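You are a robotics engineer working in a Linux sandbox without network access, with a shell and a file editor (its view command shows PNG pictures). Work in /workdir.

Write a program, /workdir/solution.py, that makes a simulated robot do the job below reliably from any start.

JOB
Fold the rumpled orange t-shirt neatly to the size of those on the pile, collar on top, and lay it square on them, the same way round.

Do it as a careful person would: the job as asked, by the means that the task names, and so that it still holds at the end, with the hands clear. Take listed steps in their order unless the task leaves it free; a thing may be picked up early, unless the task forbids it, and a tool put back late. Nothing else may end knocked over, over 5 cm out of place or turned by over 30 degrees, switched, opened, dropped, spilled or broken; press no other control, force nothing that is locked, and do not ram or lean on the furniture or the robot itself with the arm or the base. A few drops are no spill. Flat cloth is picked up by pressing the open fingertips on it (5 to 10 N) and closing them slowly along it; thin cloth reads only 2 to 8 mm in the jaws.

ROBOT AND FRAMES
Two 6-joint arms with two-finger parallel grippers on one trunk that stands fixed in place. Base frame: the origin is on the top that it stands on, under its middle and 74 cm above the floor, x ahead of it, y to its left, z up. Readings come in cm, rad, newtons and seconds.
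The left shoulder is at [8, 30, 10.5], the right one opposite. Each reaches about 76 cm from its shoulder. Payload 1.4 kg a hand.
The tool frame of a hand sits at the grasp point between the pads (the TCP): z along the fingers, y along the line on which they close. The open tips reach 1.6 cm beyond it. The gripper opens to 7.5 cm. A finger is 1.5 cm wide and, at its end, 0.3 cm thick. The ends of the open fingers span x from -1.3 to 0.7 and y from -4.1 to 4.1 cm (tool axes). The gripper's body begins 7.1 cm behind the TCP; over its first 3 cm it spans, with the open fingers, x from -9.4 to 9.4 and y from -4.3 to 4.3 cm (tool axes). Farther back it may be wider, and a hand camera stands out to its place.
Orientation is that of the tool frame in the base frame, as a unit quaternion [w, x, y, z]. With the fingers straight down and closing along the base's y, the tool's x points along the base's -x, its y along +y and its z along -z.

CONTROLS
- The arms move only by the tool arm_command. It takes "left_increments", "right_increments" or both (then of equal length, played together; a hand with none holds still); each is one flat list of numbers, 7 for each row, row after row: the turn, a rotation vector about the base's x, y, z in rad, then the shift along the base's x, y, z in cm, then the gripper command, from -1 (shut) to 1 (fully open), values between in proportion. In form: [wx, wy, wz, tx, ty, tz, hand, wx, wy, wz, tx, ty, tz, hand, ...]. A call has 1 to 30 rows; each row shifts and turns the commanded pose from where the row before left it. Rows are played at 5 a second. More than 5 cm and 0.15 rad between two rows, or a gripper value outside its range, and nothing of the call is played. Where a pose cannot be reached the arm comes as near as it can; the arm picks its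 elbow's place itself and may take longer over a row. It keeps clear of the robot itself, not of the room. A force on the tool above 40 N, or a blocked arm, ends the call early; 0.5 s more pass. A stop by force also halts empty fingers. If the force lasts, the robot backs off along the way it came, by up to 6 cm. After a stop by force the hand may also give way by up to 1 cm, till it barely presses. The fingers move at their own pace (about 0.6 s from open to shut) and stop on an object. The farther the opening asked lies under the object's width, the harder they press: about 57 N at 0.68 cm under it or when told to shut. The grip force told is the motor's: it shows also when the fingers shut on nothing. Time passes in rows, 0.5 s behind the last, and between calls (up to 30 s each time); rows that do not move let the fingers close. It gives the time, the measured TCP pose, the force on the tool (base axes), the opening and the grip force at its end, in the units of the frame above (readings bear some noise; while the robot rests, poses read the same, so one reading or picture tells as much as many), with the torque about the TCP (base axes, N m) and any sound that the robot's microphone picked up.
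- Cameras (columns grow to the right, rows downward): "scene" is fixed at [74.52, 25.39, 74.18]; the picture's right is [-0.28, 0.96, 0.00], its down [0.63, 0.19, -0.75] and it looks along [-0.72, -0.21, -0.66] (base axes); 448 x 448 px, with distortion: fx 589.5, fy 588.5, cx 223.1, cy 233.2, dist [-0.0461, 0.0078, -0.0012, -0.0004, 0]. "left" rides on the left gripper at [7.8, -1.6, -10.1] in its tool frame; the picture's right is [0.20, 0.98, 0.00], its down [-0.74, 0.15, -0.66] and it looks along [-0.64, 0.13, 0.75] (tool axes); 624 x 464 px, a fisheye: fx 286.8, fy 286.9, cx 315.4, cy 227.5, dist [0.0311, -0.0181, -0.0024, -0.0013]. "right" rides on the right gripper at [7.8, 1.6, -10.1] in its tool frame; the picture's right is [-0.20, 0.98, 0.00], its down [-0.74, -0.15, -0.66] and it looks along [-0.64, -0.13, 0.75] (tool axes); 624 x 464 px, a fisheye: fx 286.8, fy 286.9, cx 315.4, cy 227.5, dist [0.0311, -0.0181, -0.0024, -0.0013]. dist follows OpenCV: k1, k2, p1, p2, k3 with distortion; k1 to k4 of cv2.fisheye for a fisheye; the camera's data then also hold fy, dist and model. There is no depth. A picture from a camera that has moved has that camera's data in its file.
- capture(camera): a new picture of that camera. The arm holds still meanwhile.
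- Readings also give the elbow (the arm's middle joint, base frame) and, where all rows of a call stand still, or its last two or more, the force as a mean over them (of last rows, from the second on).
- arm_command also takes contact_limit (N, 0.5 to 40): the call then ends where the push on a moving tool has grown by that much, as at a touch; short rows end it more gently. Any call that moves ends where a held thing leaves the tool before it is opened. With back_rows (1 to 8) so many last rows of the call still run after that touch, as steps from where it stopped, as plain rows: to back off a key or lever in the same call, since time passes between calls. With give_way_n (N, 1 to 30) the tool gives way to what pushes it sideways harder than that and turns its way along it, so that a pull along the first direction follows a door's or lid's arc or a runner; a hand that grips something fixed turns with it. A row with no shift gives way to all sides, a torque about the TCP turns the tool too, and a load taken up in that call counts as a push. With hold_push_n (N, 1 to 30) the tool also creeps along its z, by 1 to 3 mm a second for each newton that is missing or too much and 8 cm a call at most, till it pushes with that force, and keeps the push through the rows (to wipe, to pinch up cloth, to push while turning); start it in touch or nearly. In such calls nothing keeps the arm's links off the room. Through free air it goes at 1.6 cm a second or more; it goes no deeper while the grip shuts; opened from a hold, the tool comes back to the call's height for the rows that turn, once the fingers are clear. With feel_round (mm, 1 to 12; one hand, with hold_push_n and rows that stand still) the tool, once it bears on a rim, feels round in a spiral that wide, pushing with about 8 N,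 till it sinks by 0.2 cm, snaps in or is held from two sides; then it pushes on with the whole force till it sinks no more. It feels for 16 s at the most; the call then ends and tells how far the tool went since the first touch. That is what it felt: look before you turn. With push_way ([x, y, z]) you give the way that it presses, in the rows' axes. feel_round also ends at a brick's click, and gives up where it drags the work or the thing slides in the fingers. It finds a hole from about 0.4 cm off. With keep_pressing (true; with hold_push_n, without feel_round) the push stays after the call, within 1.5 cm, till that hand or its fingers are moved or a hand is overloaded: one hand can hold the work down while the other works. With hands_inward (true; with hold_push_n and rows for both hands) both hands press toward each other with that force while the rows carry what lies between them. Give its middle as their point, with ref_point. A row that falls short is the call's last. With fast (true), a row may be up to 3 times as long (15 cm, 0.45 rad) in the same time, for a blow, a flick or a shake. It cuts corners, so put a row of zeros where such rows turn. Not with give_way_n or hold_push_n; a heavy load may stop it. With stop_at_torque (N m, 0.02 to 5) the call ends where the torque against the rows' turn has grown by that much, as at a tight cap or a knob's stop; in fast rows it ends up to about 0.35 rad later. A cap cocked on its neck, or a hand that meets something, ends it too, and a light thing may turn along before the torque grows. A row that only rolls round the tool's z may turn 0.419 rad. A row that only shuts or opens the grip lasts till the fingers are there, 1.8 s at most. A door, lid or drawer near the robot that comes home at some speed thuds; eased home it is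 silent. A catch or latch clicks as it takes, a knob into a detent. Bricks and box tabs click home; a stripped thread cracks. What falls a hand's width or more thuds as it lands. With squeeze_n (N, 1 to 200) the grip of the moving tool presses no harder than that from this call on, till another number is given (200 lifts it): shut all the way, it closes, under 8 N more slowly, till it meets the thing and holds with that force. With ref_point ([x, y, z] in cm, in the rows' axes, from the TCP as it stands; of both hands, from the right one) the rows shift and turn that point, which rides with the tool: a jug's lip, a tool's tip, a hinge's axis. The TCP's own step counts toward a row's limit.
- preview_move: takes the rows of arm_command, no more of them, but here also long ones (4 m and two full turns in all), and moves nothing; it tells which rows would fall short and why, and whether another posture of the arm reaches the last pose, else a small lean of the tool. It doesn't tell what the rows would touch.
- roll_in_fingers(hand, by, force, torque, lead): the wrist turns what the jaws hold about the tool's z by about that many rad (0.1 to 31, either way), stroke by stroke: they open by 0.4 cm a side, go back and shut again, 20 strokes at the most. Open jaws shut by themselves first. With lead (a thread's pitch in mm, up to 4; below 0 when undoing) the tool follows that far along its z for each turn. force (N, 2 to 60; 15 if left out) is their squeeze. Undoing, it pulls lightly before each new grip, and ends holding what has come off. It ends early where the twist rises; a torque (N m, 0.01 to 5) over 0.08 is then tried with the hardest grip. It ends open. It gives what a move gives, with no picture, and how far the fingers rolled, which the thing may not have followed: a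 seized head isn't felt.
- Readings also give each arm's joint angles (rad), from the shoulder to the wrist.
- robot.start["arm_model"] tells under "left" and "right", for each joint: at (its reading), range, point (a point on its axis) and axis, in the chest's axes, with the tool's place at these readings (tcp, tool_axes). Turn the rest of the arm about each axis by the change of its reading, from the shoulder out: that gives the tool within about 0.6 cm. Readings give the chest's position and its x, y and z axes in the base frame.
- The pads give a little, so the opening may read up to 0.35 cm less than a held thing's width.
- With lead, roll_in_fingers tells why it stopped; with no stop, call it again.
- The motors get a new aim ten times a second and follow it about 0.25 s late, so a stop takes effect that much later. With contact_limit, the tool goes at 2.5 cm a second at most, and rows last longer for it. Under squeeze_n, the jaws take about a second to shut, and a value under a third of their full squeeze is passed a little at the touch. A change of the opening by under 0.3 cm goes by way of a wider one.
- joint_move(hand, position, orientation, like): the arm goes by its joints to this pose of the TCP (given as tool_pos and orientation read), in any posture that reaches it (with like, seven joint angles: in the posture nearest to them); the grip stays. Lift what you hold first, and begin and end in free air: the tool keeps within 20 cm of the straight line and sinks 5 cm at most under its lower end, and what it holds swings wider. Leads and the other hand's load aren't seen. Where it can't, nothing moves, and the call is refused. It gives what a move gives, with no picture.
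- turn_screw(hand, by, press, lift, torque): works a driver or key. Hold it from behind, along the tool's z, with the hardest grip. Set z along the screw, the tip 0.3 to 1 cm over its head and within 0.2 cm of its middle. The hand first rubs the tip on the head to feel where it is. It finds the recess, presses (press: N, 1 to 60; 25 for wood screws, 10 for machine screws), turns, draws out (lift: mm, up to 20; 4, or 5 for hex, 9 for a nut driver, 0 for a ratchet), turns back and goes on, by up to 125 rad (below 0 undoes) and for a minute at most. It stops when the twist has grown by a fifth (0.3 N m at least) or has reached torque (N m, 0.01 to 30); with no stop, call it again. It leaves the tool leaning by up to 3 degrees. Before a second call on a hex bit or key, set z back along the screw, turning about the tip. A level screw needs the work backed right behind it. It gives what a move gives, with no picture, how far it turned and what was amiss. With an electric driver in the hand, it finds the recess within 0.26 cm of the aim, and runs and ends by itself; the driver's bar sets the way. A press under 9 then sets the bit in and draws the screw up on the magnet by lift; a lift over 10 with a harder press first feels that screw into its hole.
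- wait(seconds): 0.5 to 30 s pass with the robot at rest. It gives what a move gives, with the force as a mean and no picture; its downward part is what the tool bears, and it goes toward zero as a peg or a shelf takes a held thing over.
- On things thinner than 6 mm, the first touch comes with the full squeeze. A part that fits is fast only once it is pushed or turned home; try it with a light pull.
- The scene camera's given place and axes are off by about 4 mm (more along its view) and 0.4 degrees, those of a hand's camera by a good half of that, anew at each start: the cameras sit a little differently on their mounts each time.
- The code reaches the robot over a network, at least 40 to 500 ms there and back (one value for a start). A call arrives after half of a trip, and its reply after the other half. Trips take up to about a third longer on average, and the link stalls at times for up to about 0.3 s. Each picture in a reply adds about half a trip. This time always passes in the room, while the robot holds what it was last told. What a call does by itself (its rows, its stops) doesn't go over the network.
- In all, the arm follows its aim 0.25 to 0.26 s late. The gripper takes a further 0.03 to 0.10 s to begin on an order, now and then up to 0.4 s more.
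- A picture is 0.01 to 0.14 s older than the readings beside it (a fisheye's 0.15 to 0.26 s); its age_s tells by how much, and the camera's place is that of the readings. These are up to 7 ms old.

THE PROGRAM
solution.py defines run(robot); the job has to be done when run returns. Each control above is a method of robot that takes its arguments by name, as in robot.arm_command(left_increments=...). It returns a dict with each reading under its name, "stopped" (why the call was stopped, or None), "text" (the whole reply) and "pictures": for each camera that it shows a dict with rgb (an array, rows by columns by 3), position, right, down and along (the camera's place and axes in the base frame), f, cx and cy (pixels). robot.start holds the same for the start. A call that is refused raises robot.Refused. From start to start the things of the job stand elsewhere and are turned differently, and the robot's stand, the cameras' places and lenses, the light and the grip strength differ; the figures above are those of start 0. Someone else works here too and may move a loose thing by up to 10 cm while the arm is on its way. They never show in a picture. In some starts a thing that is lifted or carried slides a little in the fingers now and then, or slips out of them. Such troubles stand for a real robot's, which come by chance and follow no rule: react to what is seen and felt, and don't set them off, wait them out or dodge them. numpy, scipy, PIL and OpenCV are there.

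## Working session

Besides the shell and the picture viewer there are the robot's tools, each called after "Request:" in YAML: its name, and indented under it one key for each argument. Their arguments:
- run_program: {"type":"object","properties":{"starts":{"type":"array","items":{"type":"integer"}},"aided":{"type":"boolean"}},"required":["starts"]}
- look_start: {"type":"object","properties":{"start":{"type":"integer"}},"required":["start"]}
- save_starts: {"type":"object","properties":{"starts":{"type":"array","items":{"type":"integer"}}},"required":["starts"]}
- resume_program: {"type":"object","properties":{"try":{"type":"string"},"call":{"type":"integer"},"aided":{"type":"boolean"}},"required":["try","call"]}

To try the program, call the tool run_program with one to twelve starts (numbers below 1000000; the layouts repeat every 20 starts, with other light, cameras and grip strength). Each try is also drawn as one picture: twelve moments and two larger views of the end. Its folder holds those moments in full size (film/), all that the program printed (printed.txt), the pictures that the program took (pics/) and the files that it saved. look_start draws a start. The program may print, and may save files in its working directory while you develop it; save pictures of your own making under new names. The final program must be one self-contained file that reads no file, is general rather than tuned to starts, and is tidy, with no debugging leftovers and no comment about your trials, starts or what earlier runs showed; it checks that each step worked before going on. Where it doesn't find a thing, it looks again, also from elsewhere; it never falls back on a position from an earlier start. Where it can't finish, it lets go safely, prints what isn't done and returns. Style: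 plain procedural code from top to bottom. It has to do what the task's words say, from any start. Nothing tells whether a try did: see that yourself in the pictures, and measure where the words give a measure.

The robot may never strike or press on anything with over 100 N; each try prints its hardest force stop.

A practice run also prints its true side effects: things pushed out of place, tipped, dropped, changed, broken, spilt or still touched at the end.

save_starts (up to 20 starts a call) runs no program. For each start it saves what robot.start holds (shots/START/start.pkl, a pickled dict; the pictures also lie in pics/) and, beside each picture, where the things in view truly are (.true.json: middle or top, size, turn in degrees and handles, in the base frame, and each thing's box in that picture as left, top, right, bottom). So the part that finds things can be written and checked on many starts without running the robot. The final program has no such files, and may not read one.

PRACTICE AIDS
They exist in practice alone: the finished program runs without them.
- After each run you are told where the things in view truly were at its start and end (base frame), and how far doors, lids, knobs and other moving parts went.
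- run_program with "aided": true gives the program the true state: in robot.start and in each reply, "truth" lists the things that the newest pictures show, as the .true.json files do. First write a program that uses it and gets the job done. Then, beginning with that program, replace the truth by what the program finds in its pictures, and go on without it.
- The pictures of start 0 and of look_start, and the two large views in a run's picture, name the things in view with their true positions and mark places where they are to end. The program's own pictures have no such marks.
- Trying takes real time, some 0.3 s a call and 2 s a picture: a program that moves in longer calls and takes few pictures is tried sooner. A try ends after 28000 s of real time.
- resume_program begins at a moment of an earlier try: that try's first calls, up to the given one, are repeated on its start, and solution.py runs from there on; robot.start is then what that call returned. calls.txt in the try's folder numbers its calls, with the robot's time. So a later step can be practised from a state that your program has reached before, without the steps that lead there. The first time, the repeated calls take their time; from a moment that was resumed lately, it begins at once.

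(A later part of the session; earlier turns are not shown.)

```bash
cd /workdir/dev; wc -l *.py; cat mk.sh; cat /tmp/ed.py; cat job.py
```

```text
    45 cal1.py
    24 cal2.py
    19 cal3.py
    15 cal4.py
    38 cal5.py
    11 cal6.py
    10 calib.py
    13 col.py
    93 common.py
    86 common1.py
    36 dbg.py
    13 dbg2.py
    18 e1.py
    10 e10.py
    42 e11.py
     9 e12.py
    25 e13.py
    18 e2.py
    20 e3.py
    52 e4.py
    32 e5.py
    57 e6.py
    14 e7.py
    33 e8.py
    38 e9.py
    17 emb.py
     3 f6.py
    63 fake.py
    17 fin.py
   204 find.py
    49 fit2.py
    59 fitballs.py
     5 fk.py
    34 geo.py
    55 hook.py
   451 job.py
   340 job18.py
   368 job22.py
    88 kin.py
    11 lays.py
    17 mont.py
   179 mot.py
    59 mot0.py
   146 mot1.py
     1 par.py
     5 res.py
   211 see.py
     8 seq.py
    28 sum.py
    16 v.py
    32 viewsearch.py
  3237 total
#!/bin/bash
cd /workdir; cat dev/kin.py dev/see.py dev/find.py dev/mot.py dev/job.py dev/dbg.py dev/dbg2.py "$@" dev/hook.py > solution.py; python3 -c "import ast;ast.parse(open('solution.py').read())"; date
def sub(f,a,b):
    f='/workdir/dev/'+f+'.py'; s=open(f).read(); assert s.count(a)==1,(f,a,s.count(a)); open(f,'w').write(s.replace(a,b))
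def cut(f,a,b,new):
    f='/workdir/dev/'+f+'.py'; s=open(f).read(); i=s.index(a); j=s.index(b,i) if b else len(s); open(f,'w').write(s[:i]+new+s[j:])


# ---------------------------------------------------------------- looking round

SURVEY = {"left": np.array([0.0, -0.36, 1.3, 1.42, 1.1, 1.55]), "right": np.array([0.4, -0.36, 1.28, 1.42, 1.05, 1.45])}
SIDEWAYS = np.array([0.3, 0, 0, 0, 0.4, 0])
NARROW = 0.3


def learn_cell(cell):
    """Looks at the mat's borders from several postures (x, y outward, z, yaw) and calibrates arms and cameras."""
    views = [make_view(name, picture, cell.reading) for name, picture in cell.reading["pictures"].items()]
    for stations in (((26, 16, 14, -100), (26, 16, 14, -100)), ((36, -2, 14, -50), (24, 22, 16, -10)),
                     ((17, 0, 14, -5), (34, 20, 18, 30)), ((34, 22, 18, 30), (17, 0, 14, -5)),
                     ((26, 28, 16, 10), (36, -4, 14, -50))):
        tips = {hand: np.array([x, y * SIDE[hand], z]) for hand, (x, y, z, _) in zip(HANDS, stations)}
        angles = [[station[3] * SIDE[hand], 0, 0] for hand, station in zip(HANDS, stations)]
        swing(cell, arrange(cell, tips, angles, angles, LOOSE)[1], gap=NARROW, rest=1)
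        views += [look(cell, hand) for hand in HANDS]
    swing(cell, SURVEY, rest=1)
    views += [look(cell, name) for name in HANDS + ("scene",)]
    calibrate(cell, views)
    return [register(cell, view) for view in views]


def find_pile(cell, height):
    for outward in (1.0, 1.3, 0.6):
        swing(cell, {"left": SURVEY["left"], "right": SURVEY["right"] + outward * SIDEWAYS}, gap=NARROW, rest=1)
        pile = pile_in(cell, register(cell, look(cell, "right")), height)
        if pile is not None:
            cell.keep_off = np.array([at(pile.middle, 0), [pile.length / 2 + 1, pile.width / 2 + 0.5, height - 1.5]])
            cell.wall = min(cell.wall, pile.middle[1] - pile.width / 2 - 6)
            return pile
    raise Trouble("the pile is not to be seen")


def find_cloth(cell, hands=HANDS, height=0.3):
    for outward in (0.0, 0.6):
        swing(cell, {hand: SURVEY[hand] + outward * SIDEWAYS for hand in hands}, gap=NARROW, rest=1)
        cloth = silhouette(cell, [register(cell, look(cell, name)) for name in hands + ("scene",)], height)
        if cloth is not None:
            return cloth
    raise Trouble("the shirt is not to be seen")


# ---------------------------------------------------------------- handling cloth

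ONE_PLY, TWO_PLIES, ALL_PLIES = 0.1, 0.235, 0.6


def holds(cell, hand, least=ONE_PLY):
    return cell.gap[hand] == 0 and cell.reading[hand + "_finger_gap"] > least


def pinch_angles(cell, spots, firmness=LEVEL):
    """The angles at which hands can pinch at their spots (place and wished angles), and how awkward that is."""
    wishes = np.array([angles for _, angles in spots.values()], float)
    tips = {hand: at(place, -1.5) for hand, (place, _) in spots.items()}
    angles, _, cost = arrange(cell, tips, wishes, wishes, firmness)
    return angles, cost + sum(np.linalg.norm(place - other) < 1.5 for place, _ in spots.values() for other in cell.missed)


def pinch(cell, spots, gap=3.5, least=ONE_PLY, scoop=False, floor=0.0):
    """Presses the open fingertips on the cloth and closes them slowly; a hand that gets too little presses harder.

    To scoop, one finger stays on the spot while the other comes in from beside the cloth and gets under all plies.
    """
    def pose(hand, z, shut=0.0):
        (yaw, lean, bank), half = angles[hand] + [0, 0, scoop * 21 * (shut ** 2 - 0.5)], gap / 2 * (1 - shut)
        tip = at(places[hand] - scoop * half * toward(yaw + 90), floor + z + half * abs(toward(bank)[1]))
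        return posture(cell, hand, tip, (yaw, lean, bank))

    places = {hand: place for hand, (place, _) in spots.items()}
    angles, cost = pinch_angles(cell, spots, (0.7, 2.0, 12.0) if scoop else LEVEL)
    if cost > 4:
        raise Trouble("the cloth lies out of reach")
    cell.missed += places.values()
    angles = dict(zip(places, angles))
    above, wishes = zip(*(tip_pose(cell, hand, pose(hand, 4)) for hand in places))
    apart = [at(unit(out) + [0, 2 * SIDE[hand]], 0) * np.clip(10 - np.linalg.norm(out), 0, 2) * (len(places) - 1)
             for hand, out in zip(places, (above - np.mean(above, axis=0))[:, :2])]
    swing(cell, arrange(cell, dict(zip(places, np.add(above, apart) + 5 * UP)), wishes, wishes, LOOSE)[1], gap)
    lead = plan(cell, {hand: [tip + 2 * UP, tip] for hand, tip in zip(places, above)}, 2.5, dict(zip(places, wishes)), LOOSE)
    closing = np.linspace(0, 1, int(1.2 * gap) + 1)
    for harder in (0, 0.6, 1.2):
        paths, gaps = {}, {}
        for hand in lead:
            depth = 0.55 + 0.035 * np.linalg.norm(places[hand] - foot(hand)[:2]) + 0.4 * scoop + harder
            sinking = np.r_[1.8, np.linspace(0.5, -depth, 3 + 3 * scoop)]
            paths[hand] = (lead[hand] + [pose(hand, z) for z in sinking]
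                           + [pose(hand, 0.24 * shut - depth, shut) for shut in closing])
            gaps[hand] = np.r_[np.full(len(lead[hand]) + len(sinking), gap), gap * (1 - closing)]
        for _ in range(3):
            with contextlib.suppress(Trouble):
                play(cell, paths, gaps)
                break
            left = max((gaps[hand] < cell.reading[hand + "_finger_gap"] + 0.1).sum() for hand in paths)
            paths, gaps = ({hand: steps[-left:] for hand, steps in both.items()} for both in (paths, gaps))
        lead = {hand: path[-1:] * 2 for hand, path in lead.items() if not holds(cell, hand, least)}
        if not lead:
            break
    if not all(holds(cell, hand) for hand in places):
        raise Trouble("the fingers get no hold of the cloth")
    cell.missed.clear()


def carry(cell, ways, **how):
    glide(cell, ways, **how)
    if not all(holds(cell, hand) for hand in ways):
        raise Trouble("the cloth slipped from the fingers")


def let_go(cell, strokes, gap=2.5):
    """Opens the fingers and draws them off, first along the cloth by a stroke for each hand, then up."""
    glide(cell, {hand: [aimed_tip(cell, hand) + at(unit(stroke) * gap / 2, 0.2)] for hand, stroke in strokes.items()},
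          pace=0.07 + gap / 6 * np.any(list(strokes.values())), firmness=(9, 9, 9),
          gaps=dict.fromkeys(strokes, np.linspace(0.5, gap, 4)[1:]))
    tips = {hand: aimed_tip(cell, hand) + at(stroke, 0.5) for hand, stroke in strokes.items()}
    paths = plan(cell, {hand: [tip, tip + 7 * UP] for hand, tip in tips.items()}, 1.4, {}, LOOSE)
    play(cell, paths, {hand: [gap] * (len(path) - 3) + [gap + 1, gap + 2] for hand, path in paths.items()})


def put_down(cell):
    """Leaves whatever the hands hold on the mat and takes them clear of it."""
    tips = {hand: aimed_tip(cell, hand) for hand in HANDS}
    holding = [hand for hand in HANDS if holds(cell, hand) and tips[hand][2] > 2]
    low = [hand for hand in HANDS if hand not in holding and tips[hand][2] < 6]
    with contextlib.suppress(Trouble):
        if low:
            let_go(cell, dict.fromkeys(low, np.zeros(2)), gap=4)
        if len(holding) == 1:
            swing(cell, {hand: REST[hand] for hand in HANDS if hand not in holding})
    with contextlib.suppress(Trouble):
        if holding:
            middle = np.array([cell.mat[0] - 17, (cell.mat[1] - cell.mat[3]) / 2 - 5, 0])
            shift, high = middle - np.mean([tips[hand] for hand in holding], axis=0), 60 - 15 * len(holding)
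            glide(cell, {hand: [at(tips[hand] + share * shift, z) for share, z in ((0.2, high), (0.9, high), (1, 7))]
                         for hand in holding}, pace=4, ends={hand: (-60 * SIDE[hand], 10, 0) for hand in HANDS})
    if holding:
        let_go(cell, dict.fromkeys(holding, np.zeros(2)), gap=5)


def arc(start, end, top, low):
    turns = np.linspace(0, np.pi, 13)[1:]
    return [at(start + (end - start) * (0.5 * turn / np.pi + 0.25 * (1 - np.cos(turn))),
               top * np.sin(turn) + low * turn / np.pi) for turn in turns]


def inside(cloth, place, depth=1.2):
    """The nearest place that lies this deep within the cloth."""
    points = GRID[cloth.outside <= max(-depth, cloth.outside.min())]
    return points[np.linalg.norm(points - place, axis=1).argmin()]


# ---------------------------------------------------------------- spreading the shirt

HEM_CORNER, SLEEVE_TIP = (14.7, 1.3), (-22.6, 32.6)


def hang_and_lay(cell, longest):
    """Hangs the shirt taut from both hands beyond the table's edge and draws it in over the edge, which smooths it."""
    def banked(bank):
        return {hand: (-90 * SIDE[hand], 0, bank * SIDE[hand]) for hand in HANDS}

    def lanes(span):
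        first = max(min(-13, cell.mat[1] - 2 - span), cell.pile.middle[1] + cell.pile.width / 2 + 5)
        return {"right": first, "left": first + span}

    edge, tips = cell.mat[0], {hand: aimed_tip(cell, hand) for hand in HANDS}
    span = min(np.linalg.norm(tips["left"] - tips["right"]), longest)
    carry(cell, {hand: [tips[hand] + 8 * UP, [edge + 3, y, 26], [edge + 11, y, 36]]
                 for hand, y in lanes(span - 1).items()}, pace=3.5, ends=banked(45))
    lag = 0
    while lag < 2.3 and span < longest:
        span = min(span + 3, longest)
        carry(cell, {hand: [[edge + 11, y, 36]] for hand, y in lanes(span).items()}, rest=1)
        lag = span - np.linalg.norm(true_tip(cell, "left") - true_tip(cell, "right"))
    span -= max(lag - 1, 0)
    carry(cell, {hand: [[edge + 11, y, 35], [edge + 11, y, 18], [edge + 4, y, 7], [edge - 18, y, 3]]
                 for hand, y in lanes(span).items()}, pace=3.5, ends=banked(25))
    nearest = {hand: np.interp(abs(y), [13, 18, 25, 30], [10, 12, 14, 16.5]) for hand, y in lanes(span).items()}
    span = np.sqrt(max((span - 0.7) ** 2 - (nearest["left"] - nearest["right"]) ** 2, 0))
    carry(cell, {hand: [[nearest[hand], y, 1]] for hand, y in lanes(span).items()}, pace=2, ends=banked(10))
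    let_go(cell, dict.fromkeys(HANDS, np.zeros(2)))


def corners(cloth):
    """Places on the corners of the cloth, those that stick out most first."""
    cover = cv2.filter2D((cloth.mask | ~cloth.known).astype(np.float32), -1, disc(4) / disc(4).sum())
    outward, found = cloth.rim - cloth.middle, []
    handy = outward @ unit(foot("left")[:2] - cloth.middle) / np.linalg.norm(outward, axis=1)
    for corner in cloth.rim[np.argsort(sample(cover, cloth.rim) - 0.1 * handy)]:
        if all(np.linalg.norm(corner - other) > 3 for other in found):
            found.append(corner)
    return [inside(cloth, corner, 1.6) for corner in found]


def trail(cell, places):
    """Hangs the shirt from the first place in reach, shakes it and trails it along the mat. Gives its two ends."""
    swing(cell, {"right": REST["right"]})
    place = next((place for place in places if pinch_angles(cell, {"left": (place, (-30, 0, 0))})[1] < 0.9), None)
    if place is None:
        raise Trouble("no corner of the shirt is within reach")
    pinch(cell, {"left": (place, (-30, 0, 0))})
    x, y = cell.mat[0] - 11, cell.mat[1] - 7
    carry(cell, {"left": [at(place + [4, -1], 12), [x - 4, y - 27, 32], [x + 2, y - 37, 53]]}, pace=4,
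          ends={"left": (-50, 50, 0)})
    shake = [v for drop in (-12, 12, -12, 12, 0, 0, 0) for v in (0, 0, 0, 0, 0, drop, -1)]
    cell.reading = cell.robot.arm_command(left_increments=shake, fast=True)
    if cell.reading["stopped"]:
        cell.aim["left"] = measured_joints(cell, "left")
    carry(cell, {"left": [[x + 1, y - 36, 43], [x - 1, y - 25, 25], [x - 3, y - 11, 12], [x - 3, y, 6]]}, pace=4,
          ends={"left": (-80, 10, 0)})
    cloth, held = find_cloth(cell, ("right",), 0.6), true_tip(cell, "left")[:2]
    return held, inside(cloth, max(border(cloth.mask), key=lambda point: np.linalg.norm(point - held)))


def shake_out(cell, cloth, lie):
    """Trails the shirt by a corner, and by its tail till it lies at full length; then lays it out by both ends."""
    sleeves = [] if lie is None else [free_place(cloth, lie, np.multiply(SLEEVE_TIP, [side, 1])) for side in (1, -1)]
    places = [place for place in sleeves if place is not None] + corners(cloth)
    for least in (36.5, 34, 25):
        held, tail = trail(cell, places)
        if np.linalg.norm(tail - held) > least:
            pinch(cell, {"right": (tail, (heading(held - tail), 0, 0))})
            hang_and_lay(cell, 54)
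            return
        glide(cell, {"left": [at(held + [0, 1], 2)]})
        let_go(cell, {"left": np.zeros(2)}, gap=4)
        places = [tail]
    raise Trouble("the shirt hangs bunched")


def free_place(cloth, lie, mark):
    """Where a mark of the pattern can be pinched with no other part of the shirt on or under it, or None."""
    place = on_table(lie, mark)
    other = mirrored(lie, unfolded(lie, mark))
    covered = past_fold(lie, place) < -3 and off_pattern(lie, other)[0] < 1.5
    near = inside(cloth, place, 0.9)
    return None if covered or np.linalg.norm(near - place) > 5 else near


def best_hold(cell, cloth, lie, smooth):
    """The free pair of marks that takes the shirt farthest toward its first fold: its rank, spots and span."""
    crease, holds_found = cell.pile.width / 2, []
    pairs = ((0, (crease - 1.1, 39.6), (crease + 0.3, 1.3)), (2, (crease + 1, 39.2), HEM_CORNER),
             (2.5, (5, 41), HEM_CORNER), (3, (0, 40.6), HEM_CORNER), (6, SLEEVE_TIP, HEM_CORNER),
             (7, (-21, 28.5), HEM_CORNER))
    for (rank, *marks), side in itertools.product(pairs, (1, -1)):
        marks = np.multiply(marks, [side, 1])
        left, right = (free_place(cloth, lie, mark) for mark in marks)
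        if left is None or right is None or abs(wrap(heading(left - right) - 90)) > 70:
            continue
        turn = heading(left - right)
        spots = {"left": (left, (turn - 180, 0, 0)), "right": (right, (turn, 0, 0))}
        cost = pinch_angles(cell, spots)[1]
        astray = np.linalg.norm([left, right] - on_table(lie, marks), axis=1).sum()
        turns_over = (cloth.middle - right) @ toward(turn + 90) > 0
        if cost < 3 and (rank > 0 or smooth and turns_over and astray < 2):
            span = np.linalg.norm(marks[0] - marks[1]) + 0.5 + rank / 2
            holds_found.append((rank + cost + astray / 2 - turns_over, rank, spots, span))
    return min(holds_found, key=lambda hold: hold[0])[1:] if holds_found else (None, None, None)


def first_fold_made(cell, cloth, lie):
    """Whether the shirt lies face down, collar to the left, with its near side folded in along the right line."""
    hem, shoulder = -past_fold(lie, unfolded(lie, [[0, 2], [0, 38]])) - cell.pile.width / 2
    return cloth.printed < 12 and abs(wrap(lie[2])) < 25 and abs(hem) < 2.1 and abs(shoulder + 0.2) < 1.5


def spread(cell):
    """Lays the shirt out anew from better and better holds, till it lies face down with one side folded in."""
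    rank = None
    for _ in range(12):
        cloth = find_cloth(cell)
        lie, badness = fit_shirt(cloth) if area(cloth.mask) > 780 else (None, np.inf)
        if rank == 0 and badness < 40 and first_fold_made(cell, cloth, lie):
            return cloth, lie
        smooth = badness < 40 and area(cloth.mask) > 1000
        rank, spots, span = best_hold(cell, cloth, lie, smooth) if badness < 70 else (None, None, None)
        if spots is None:
            shake_out(cell, cloth, lie if badness < 110 else None)
        else:
            pinch(cell, spots, least=TWO_PLIES)
            hang_and_lay(cell, span)
    raise Trouble("the shirt does not come to lie smooth")


# ---------------------------------------------------------------- folding and stacking

CUFF, CUFF_CORNER = (22.4, 31.0), (24.6, 33.2)
SLANT = -12


def fetch_cuff(cell, cloth, lie):
    """Draws the far sleeve in from the table's edge till its cuff lies on the mat. Gives a place on the cuff."""
    out, over = -toward(lie[3]), unfolded(lie, CUFF_CORNER)[0] + 1 - cell.mat[0]
    if over > 0:
        place = inside(cloth, unfolded(lie, (17, 32)), 2)
        swing(cell, {"right": REST["right"]})
        pinch(cell, {"left": (place, (heading(out) - 90, 0, 0))})
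        carry(cell, {"left": [at(place, 1), at(place - (over + 0.5) * out, 1)]}, pace=1.5)
        let_go(cell, {"left": np.zeros(2)})
        cloth = find_cloth(cell)
    sleeve = cloth.rim[in_pattern(lie, cloth.rim)[:, 1] > 24]
    corner = sleeve[(sleeve @ toward(heading(out) + 15)).argmax()]
    return inside(cloth, corner + unfolded(lie, CUFF) - unfolded(lie, CUFF_CORNER), 0.9)


def fold_far_side(cell, cloth, lie):
    """Draws the shirt out by its far cuff and hem corner and turns that side over it."""
    out, width = -toward(lie[3]), 0.75 * cell.pile.width - 0.5 * past_fold(lie, unfolded(lie, (0, 38)))
    places = {"left": fetch_cuff(cell, cloth, lie), "right": unfolded(lie, HEM_CORNER)}
    pinch(cell, {"left": (places["left"], (heading(out) - 110, 0, 0)),
                 "right": (places["right"], (heading(out) + 90, 0, 0))})
    smooth = {"left": unfolded(lie, CUFF) - 1.4 * out, "right": places["right"] - 0.4 * out}
    corner = np.array([cell.mat[0] - 11.5 - width, max(cell.pile.middle[1] + width / 2 + 7.5, -11)])
    draws, turns = {}, {}
    for hand, place in smooth.items():
        depth, length = -past_fold(lie, place), (place - smooth["right"]) @ toward(heading(out) + 90)
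        drawn = corner + depth * toward(SLANT) + length * toward(SLANT + 90)
        draws[hand] = [at(places[hand], 1), at(place, 1), at(drawn, 1)]
        turns[hand] = arc(drawn, drawn - 2 * (depth - width) * toward(SLANT), 0.75 * (depth - width), 1)
    carry(cell, draws, pace=1.5)
    carry(cell, turns, pace=2, ends={"left": (SLANT - 70, 0, 35), "right": (SLANT + 90, 0, -35)})
    let_go(cell, dict.fromkeys(HANDS, -3 * toward(SLANT)))


def square(shape, width, jut):
    return abs(shape.width - width) < 2.2 and shape.filled > 0.9 and shape.jut < jut


def fold_in_half(cell):
    """Takes the strip by its shoulders, draws it straight and turns its upper half over onto the lower one."""
    cloth = find_cloth(cell, height=0.5)
    strip = block(cloth.mask, SLANT + 90)
    if not (square(strip, cell.pile.width, 2.0) and 39 < strip.length < 45 and cloth.printed < 12):
        raise Trouble("the sides of the shirt are not folded in straight")
    points, spots = GRID[cloth.outside < -1.3], {}
    for hand in HANDS:
        corner = points[(points @ (0.8 * strip.way - SIDE[hand] * strip.side)).argmax()]
        spots[hand] = (corner, (heading(strip.way) - 90 - 45 * SIDE[hand], 20, 0))
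    pinch(cell, spots, gap=5)
    crease = (GRID[cloth.mask] @ strip.way).max() - cell.pile.length + 1.5
    draws, turns = {}, {}
    for hand, (corner, _) in spots.items():
        reach, drawn = corner @ strip.way - crease, corner + 4 * strip.way
        draws[hand] = [at(corner, 1), at(drawn, 1.5)]
        turns[hand] = arc(drawn, drawn - 2 * reach * strip.way, 0.72 * reach, 1.8)
    carry(cell, draws, pace=1.5)
    carry(cell, turns, pace=2.2, ends={"left": (SLANT - 30, 10, 25), "right": (SLANT + 30, 25, 25)})
    let_go(cell, dict.fromkeys(HANDS, -3 * strip.way), gap=2)


def take_packet(cell):
    """Grips all plies of the folded shirt at its side edges. Gives its shape and the places held, in its own axes."""
    for bite in (4.8, 5.2, 4.4):
        cloth = find_cloth(cell, height=1.5)
        packet = block(hull(cloth.mask), SLANT - 90)
        if not (square(packet, cell.pile.width, 1.5) and abs(packet.length - cell.pile.length) < 2.2
                and len(cloth.badge) and abs((cloth.badge.mean(0) - packet.middle) @ packet.side) < 3):
            raise Trouble("the folded shirt is not like those on the pile")
        held, spots = packet.middle + (packet.length / 2 - 6.5) * packet.way, {}
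        for hand in HANDS:
            inward = SIDE[hand] * packet.side
            spots[hand] = (inside(cloth, held - packet.width / 2 * inward, 1.5) + (bite - 1.5) * inward,
                           (heading(inward) - 90, 0, 17.5))
        pinch(cell, spots, gap=6.8, scoop=True)
        if all(holds(cell, hand, ALL_PLIES) for hand in HANDS):
            return packet, {hand: [packet.way, packet.side] @ (place - packet.middle) for hand, (place, _) in spots.items()}
        let_go(cell, {hand: -3.5 * SIDE[hand] * packet.side for hand in HANDS}, gap=3)
    raise Trouble("the fingers do not get under the folded shirt")


def pile_from_above(cell, height):
    """The outline of the pile and all on it, from a camera right over it."""
    tip, angles = at(cell.pile.middle + [1, -3], cell.pile.top + 29.5), [(-116, -20, 42)]
    swing(cell, {"left": SURVEY["left"], "right": SURVEY["right"] + SIDEWAYS})
    swing(cell, arrange(cell, {"right": tip}, angles, angles, (9, 9, 9))[1], gap=NARROW, rest=1)
    pile = pile_in(cell, register(cell, look(cell, "right")), height)
    if pile is None:
        raise Trouble("the pile does not look as it should")
    return pile


def stack(cell):
    """Carries the folded shirt over and drapes it on the pile, the folded end first."""
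    def stations(*steps):
        return {hand: [at(middle + place[0] * toward(way) + place[1] * toward(way + 90), z) for middle, z, way in steps]
                for hand, place in held.items()}

    pile, (packet, held) = cell.pile, take_packet(cell)
    reach, old = packet.length - 6.5, heading(packet.way)
    new, high = old + wrap(heading(pile.way) - old), pile.top + reach + 5
    # The farther the left arm reaches, the more the hands tilt and the more the shirt hangs to the right.
    askew = 0.15 * max(np.linalg.norm(pile.middle - foot("left")[:2]) - 56, 0)
    goal = pile.middle + [0, 0.5 + 0.2 * askew]
    first, last = packet.middle - 4 * packet.way, goal + [0, askew] - (reach + 1.2) * pile.way
    how = {"ends": {hand: (new + 90 - 90 * SIDE[hand], 0, 22) for hand in HANDS}, "firmness": (3, 1.5, 0.7)}
    carry(cell, stations((packet.middle, 3, old), (first, high, old)), pace=2.5, firmness=how["firmness"])
    carry(cell, stations(*zip(np.linspace(first, last, 7), [high] * 7, np.linspace(old, new, 7))), pace=2, rest=2, **how)
    carry(cell, stations((last, high - 2, new), (goal - pile.way, pile.top + 4, new), (goal, pile.top + 1, new)),
          pace=1.2, **how)
    let_go(cell, {hand: -3.5 * SIDE[hand] * pile.side for hand in HANDS}, gap=3)


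def check_pile(cell, old):
    """Makes sure that the pile's outline has hardly grown and that the print on top lies where it did before."""
    new = pile_from_above(cell, old.top + 2.5)
    overhang = abs((border(new.mask) - old.middle) @ np.transpose([old.way, old.side])) - [old.length / 2, old.width / 2]
    if overhang.max() > 2.4 or np.linalg.norm(new.badge - old.badge) > 2.8:
        raise Trouble("the shirt does not lie square on the pile")


def start_over(cell):
    """Frees the hands and, where the shirt has got onto the pile, brings it back to the mat."""
    put_down(cell)
    try:
        find_cloth(cell)
    except Trouble:
        if cell.pile:
            swing(cell, {"left": REST["left"]})
            pinch(cell, {"right": (cell.pile.middle, (0, 0, 0))}, gap=6, floor=cell.pile.top + 1.2)
            carry(cell, {"right": [at(cell.pile.middle, 25)]})
            put_down(cell)


def run(robot):
    cell = SimpleNamespace(robot=robot, reading=robot.start, errors={name: np.zeros(18) for name in HANDS + ("scene",)},
                           gap={hand: robot.start[hand + "_finger_gap"] for hand in HANDS}, missed=[], pile=None,
                           keep_off=np.zeros((2, 3)), wall=foot("right")[1] - 13)
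    cell.aim = {hand: measured_joints(cell, hand) for hand in HANDS}
    for attempt in range(6):
        try:
            if attempt:
                start_over(cell)
            cell.pile = cell.pile or find_pile(cell, pile_height(cell, learn_cell(cell)))
            fold_far_side(cell, *spread(cell))
            fold_in_half(cell)
            cell.pile = find_pile(cell, cell.pile.top)
            outline = pile_from_above(cell, cell.pile.top)
            stack(cell)
            check_pile(cell, outline)
            print("Done: the shirt lies folded on the pile.")
            return
        except (Trouble, robot.Refused) as trouble:
            print("Setback:", trouble)
    with contextlib.suppress(Trouble, robot.Refused):
        put_down(cell)
        swing(cell, REST)
    print("Not done: the shirt is not folded and laid square on the pile.")
```

```bash
cd /workdir/dev; cat kin.py mot.py
```

```text
import contextlib
import itertools
from types import SimpleNamespace

import cv2
import numpy as np
from scipy import ndimage as ndi
from scipy.optimize import least_squares
from scipy.spatial.transform import Rotation as Rot

HANDS = ("left", "right")
SIDE = {"left": 1, "right": -1}
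UP = np.array([0.0, 0.0, 1.0])
DOWN = np.diag([-1.0, 1.0, -1.0])
UPPER, FORE, WRIST, FORE_BEND = 26.4, 25.225, 7.4, 1.811
TCP_FROM_WRIST = np.array([4.4, 0.0, 16.63])
LOW = np.array([-2.58, -1.536, 0.6, -1.536, 0.035, -2.059])
HIGH = np.array([3.02, 2.059, 3.054, 1.536, 3.107, 2.059])


def unit(v):
    v = np.asarray(v, float)
    return v / max(np.linalg.norm(v), 1e-9)


def spin(axis, degrees):
    c, s = np.cos(np.radians(degrees)), np.sin(np.radians(degrees))
    return np.array({"x": [[1, 0, 0], [0, c, -s], [0, s, c]], "y": [[c, 0, s], [0, 1, 0], [-s, 0, c]],
                     "z": [[c, -s, 0], [s, c, 0], [0, 0, 1]]}[axis])


def heading(v):
    return float(np.degrees(np.arctan2(v[1], v[0])))


def toward(degrees):
    return np.array([np.cos(np.radians(degrees)), np.sin(np.radians(degrees))])


def wrap(degrees):
    return (degrees + 180.0) % 360.0 - 180.0


def at(xy, z):
    return np.array([xy[0], xy[1], z], float)


def foot(hand):
    return np.array([6.0, 30.0 * SIDE[hand], 10.5])


def joints_for(hand, pos, rot):
    """Joint angles that put the tool at a pose; out of reach, the elbow's angle lies beyond its stop."""
    wrist = np.asarray(pos, float) - rot @ TCP_FROM_WRIST - foot(hand)
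    yaw = np.arctan2(wrist[1], wrist[0])
    out = np.array([np.cos(yaw), np.sin(yaw), 0.0])
    across = np.array([-out[1], out[0], 0.0])
    along = rot[:, 2]
    pitch = np.arctan2(along[2], along @ out)
    r = wrist @ out - 2.0 - WRIST * np.cos(pitch)
    z = wrist[2] - WRIST * np.sin(pitch)
    cos_bend = (r * r + z * z - UPPER ** 2 - FORE ** 2) / (2 * UPPER * FORE)
    bend = np.arccos(np.clip(cos_bend, -1, 0.99)) - 5 * max(cos_bend - 0.99, 0)
    upper = np.arctan2(z, r) + np.arctan2(FORE * np.sin(bend), UPPER + FORE * np.cos(bend))
    q1 = np.pi / 2 - upper
    q2 = FORE_BEND - q1 - (upper - bend)
    q3 = np.pi / 2 - q1 - q2 - pitch
    q4 = np.pi / 2 + SIDE[hand] * np.arcsin(np.clip(along @ across, -1, 1))
    level = np.sin(pitch) * out - np.cos(pitch) * UP
    q5 = SIDE[hand] * np.arctan2(rot[:, 1] @ level, rot[:, 0] @ level)
    return np.array([-SIDE[hand] * yaw, q1, q2, q3, q4, q5])


def chain(hand, q):
    """Shoulder, elbow, two wrist points and TCP for these joint angles, and the tool's axes."""
    s = SIDE[hand]
    out = np.array([np.cos(q[0]), -s * np.sin(q[0]), 0.0])
    pitches = (np.pi / 2 - q[1], FORE_BEND - q[1] - q[2], np.pi / 2 - q[1] - q[2] - q[3])
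    points = [foot(hand) + 2.0 * out]
    for length, pitch in zip((UPPER, FORE, WRIST), pitches):
        points.append(points[-1] + length * (np.cos(pitch) * out + np.sin(pitch) * UP))
    yaw, pitch, sway, roll = np.degrees([-s * q[0], -pitches[2] - np.pi / 2, s * (q[4] - np.pi / 2), s * q[5]])
    rot = spin("z", yaw) @ spin("y", pitch) @ spin("x", sway) @ spin("z", roll) @ DOWN
    return np.array(points + [points[-1] + rot @ TCP_FROM_WRIST]), rot


def matrix(quat):
    return Rot.from_quat([quat[1], quat[2], quat[3], quat[0]]).as_matrix()


# ---------------------------------------------------------------- moving

TIP = 1.6
WIDEST = 7.5
LOOSE, LEVEL = (0.7, 1.0, 1.0), (0.7, 1.0, 12.0)
BALL_SIZES = np.array([5.5, 6.2, 4.5, 3.7, 3.7, 5.3, 4.8, 3.5, 3.5, 4.9, 3.9, 3.8, 3.3, 2.4, 2.4, 2, 2, 2.2, 1.6, 1.8])
HAND_BALLS = np.array([[-4.4, 0, -11.5], [-7.8, 2.7, -8], [-7.8, -2.7, -8], [-1, 2.7, -8], [-1, -2.7, -8],
                       [-1.5, 0, -4.5], [0, 0, -1], [8.1, -1.8, -10.6]])
REST = {"left": np.array([-0.3, -0.1, 1.4, 1.42, 1.57, 0.5]), "right": np.array([0.0, -0.1, 1.4, 1.42, 1.57, 0.5])}


class Trouble(Exception):
    """A step that cannot be done as planned."""


def facing(yaw, lean, bank):
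    """Fingers down and the hand's camera looking along yaw; the fingertips lean that way and bank to its left."""
    return spin("z", yaw) @ spin("y", -lean) @ spin("x", bank) @ DOWN


def posture(cell, hand, tip, angles):
    """The joint readings at which the fingertips truly are at this place, facing by these angles."""
    errors, rot = cell.errors[hand], facing(*angles)
    lean = cv2.Rodrigues(errors[12:15].copy())[0]
    pos = foot(hand) + lean.T @ (tip - TIP * rot[:, 2] - foot(hand) - errors[15:])
    return joints_for(hand, pos, lean.T @ rot) - errors[:6]


def tip_pose(cell, hand, q):
    pos, rot = true_pose(hand, q, cell.errors[hand])
    return pos + TIP * rot[:, 2], Rot.from_matrix(rot @ DOWN).as_euler("ZYX", degrees=True) * [1, -1, 1]


def measured_joints(cell, hand):
    return joints_for(hand, cell.reading[hand + "_tool_pos"], matrix(cell.reading[hand + "_orientation"]))


def aimed_tip(cell, hand):
    return tip_pose(cell, hand, cell.aim[hand])[0]


def true_tip(cell, hand):
    return tip_pose(cell, hand, measured_joints(cell, hand))[0]


def balls(hand, q):
    """Middles of the balls that cover an arm, from its foot to its camera."""
    (shoulder, elbow, wrist, knuckle, tcp), rot = chain(hand, q)
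    raised = np.cross([wrist - elbow, knuckle - wrist], [SIDE[hand] * np.sin(q[0]), np.cos(q[0]), 0])
    quarters = np.arange(1, 5)[:, None] / 4
    return np.vstack([foot(hand) - 5 * UP, shoulder, shoulder + quarters * (elbow - shoulder),
                      elbow + quarters * (wrist - elbow) + 0.16 * (1 - quarters) * raised[0],
                      knuckle, knuckle + 0.95 * raised[1], tcp + (HAND_BALLS * [1, SIDE[hand], 1]) @ rot.T])


def rooms(cell, joints):
    """The room (cm) that arms in these postures leave to all around them, and their joints' way to the stops."""
    arms, size = {hand: balls(hand, joints.get(hand, cell.aim[hand])) for hand in HANDS}, BALL_SIZES
    room = [(np.linalg.norm(arms["left"][:, None] - arms["right"], axis=2) - size[:, None] - size).ravel()]
    for hand, q in joints.items():
        arm = arms[hand]
        off_pile = np.maximum(abs(arm - cell.keep_off[0]) - cell.keep_off[1], 0)
        room += [(np.linalg.norm(arm[10:, None] - arm[:5], axis=2) - size[10:, None] - size[:5]).ravel(),
                 np.hypot(arm[:, 0], arm[:, 1]) - size - np.interp(arm[:, 2], [9, 17], [5, 1.5]),
                 (np.minimum(arm[:, 2], np.linalg.norm(off_pile, axis=1) - 0.5) - size)[[9, 12, 13, 14, 15, 16, 19]],
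                 arm[2:, 1] - size[2:] - cell.wall, 15 * (q - LOW - 0.03), 15 * (HIGH - 0.03 - q)]
    return np.concatenate(room)


def room_along(cell, paths):
    return min(rooms(cell, dict(zip(paths, joints))).min() for joints in zip(*paths.values()))


def arrange(cell, tips, wishes, guess, firmness):
    """Angles near the wished ones at which the hands reach these places with room to spare; joints; the cost."""
    def joints(angles):
        return {hand: posture(cell, hand, tips[hand], own) for hand, own in zip(tips, angles.reshape(-1, 3))}

    def misses(angles):
        return np.r_[((angles.reshape(-1, 3) - wishes) * firmness).ravel() / 30,
                     2 * np.maximum(1.5 - rooms(cell, joints(angles)), 0)]

    best = least_squares(lambda change: misses(np.ravel(guess) + change), np.zeros(np.size(guess)), x_scale=8,
                         ftol=1e-3, max_nfev=30)
    angles = guess + best.x.reshape(-1, 3)
    return angles, joints(angles), best.cost


def part_way(knots, marks, share):
    return np.array([np.interp(share * marks[-1], marks, column) for column in knots.T])


def plan(cell, ways, pace, ends, firmness):
    """Joint paths that lead fingertips through waypoints in step, while the hands turn through the given angles."""
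    places, first = zip(*(tip_pose(cell, hand, cell.aim[hand]) for hand in ways))
    knots = np.array([np.vstack([place, way]) for place, way in zip(places, ways.values())])
    marks = np.r_[0, np.cumsum(np.linalg.norm(np.diff(knots, axis=1), axis=2).max(0) + 1e-6)]
    turns = [np.unwrap(np.vstack([own, ends.get(hand, own)]), period=360, axis=0) for hand, own in zip(ways, first)]
    angles = wished = np.array(first)
    paths = {hand: [] for hand in ways}
    for share in np.linspace(0, 1, int(np.ceil(marks[-1] / pace - 1e-3)) + 1)[1:]:
        tips = {hand: part_way(way, marks, share) for hand, way in zip(ways, knots)}
        before, wished = wished, np.array([part_way(turn, np.arange(len(turn)), share) for turn in turns])
        angles, joints, _ = arrange(cell, tips, wished, angles + wished - before, firmness)
        for hand in ways:
            paths[hand].append(joints[hand])
    return paths


def sweep(cell, goals, pace=4.5):
    """Joint paths that go straight to these postures."""
    steps = 1
    for hand, goal in goals.items():
        path = np.c_[np.linspace(cell.aim[hand], goal, 12), np.zeros(12)]
        rows = 11 * np.array([row_between(hand, a, b) for a, b in zip(path, path[1:])])
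        steps = max(steps, np.linalg.norm(rows[:, :3], axis=1).max() / 0.145,
                    np.linalg.norm(rows[:, 3:6], axis=1).max() / pace)
    return {hand: np.linspace(cell.aim[hand], goal, int(np.ceil(steps)) + 1)[1:] for hand, goal in goals.items()}


def play(cell, paths, gaps=None, rest=0):
    """Plays joint paths, one row a step or more where a step is long. A gap is a number or one for each step."""
    steps = max(len(path) for path in paths.values()) + rest
    gaps = {hand: np.atleast_1d((gaps or {}).get(hand, cell.gap[hand])) for hand in paths}
    states = [{hand: np.r_[cell.aim[hand], cell.gap[hand]] for hand in paths}]
    for i in range(steps):
        old = states[-1]
        new = {hand: np.r_[path[min(i, len(path) - 1)], gaps[hand][min(i, len(gaps[hand]) - 1)]]
               for hand, path in paths.items()}
        for pieces in range(1, 99):
            between = [{hand: old[hand] + (new[hand] - old[hand]) * k / pieces for hand in paths}
                       for k in range(pieces + 1)]
            rows = np.array([row_between(hand, a[hand], b[hand])
                             for a, b in zip(between, between[1:]) for hand in paths])
            if np.linalg.norm(rows[:, :3], axis=1).max() < 0.149 and np.linalg.norm(rows[:, 3:6], axis=1).max() < 4.95:
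                break
        states += between[1:]
    for first in range(0, len(states) - 1, 30):
        part = states[first:first + 31]
        rows = {hand + "_increments": [v for a, b in zip(part, part[1:]) for v in row_between(hand, a[hand], b[hand])]
                for hand in paths}
        cell.reading = cell.robot.arm_command(**rows)
        astray = "out of reach" in cell.reading["text"]
        for hand in paths:
            cell.aim[hand], cell.gap[hand] = part[-1][hand][:6], part[-1][hand][6]
            astray |= np.linalg.norm(chain(hand, cell.aim[hand])[0][-1] - cell.reading[hand + "_tool_pos"]) > 5
        if cell.reading["stopped"] or astray:
            for hand in paths:
                cell.aim[hand] = measured_joints(cell, hand)
            raise Trouble(cell.reading["stopped"] or "a move fell short")


def row_between(hand, old, new):
    (before, old_rot), (after, new_rot) = chain(hand, old), chain(hand, new)
    return [float(v) for v in (*Rot.from_matrix(new_rot @ old_rot.T).as_rotvec(), *(after[-1] - before[-1]),
                               np.clip(2 * new[6] / WIDEST - 1, -1, 1))]


def glide(cell, ways, pace=3.0, ends=None, firmness=LOOSE, **how):
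    play(cell, plan(cell, ways, pace, ends or {}, firmness), **how)


def swing(cell, goals, gap=None, rest=0):
    """Takes empty hands to postures and sets their gap there; where the way is not clear, they first draw back."""
    def retreat(hand):
        return sweep(cell, {hand: REST[hand]})

    for hand in sorted(goals, key=lambda hand: -room_along(cell, retreat(hand))):
        least = min(rooms(cell, goals).min(), rooms(cell, cell.aim).min(), 0.3)
        if room_along(cell, sweep(cell, goals)) < least - 0.3:
            play(cell, retreat(hand))
    paths = sweep(cell, goals)
    play(cell, paths, gap and {hand: [cell.gap[hand]] * (len(path) - 3) + [gap] for hand, path in paths.items()}, rest)


def look(cell, name):
    return make_view(name, cell.robot.capture(camera=name)["pictures"][name], cell.reading)
```

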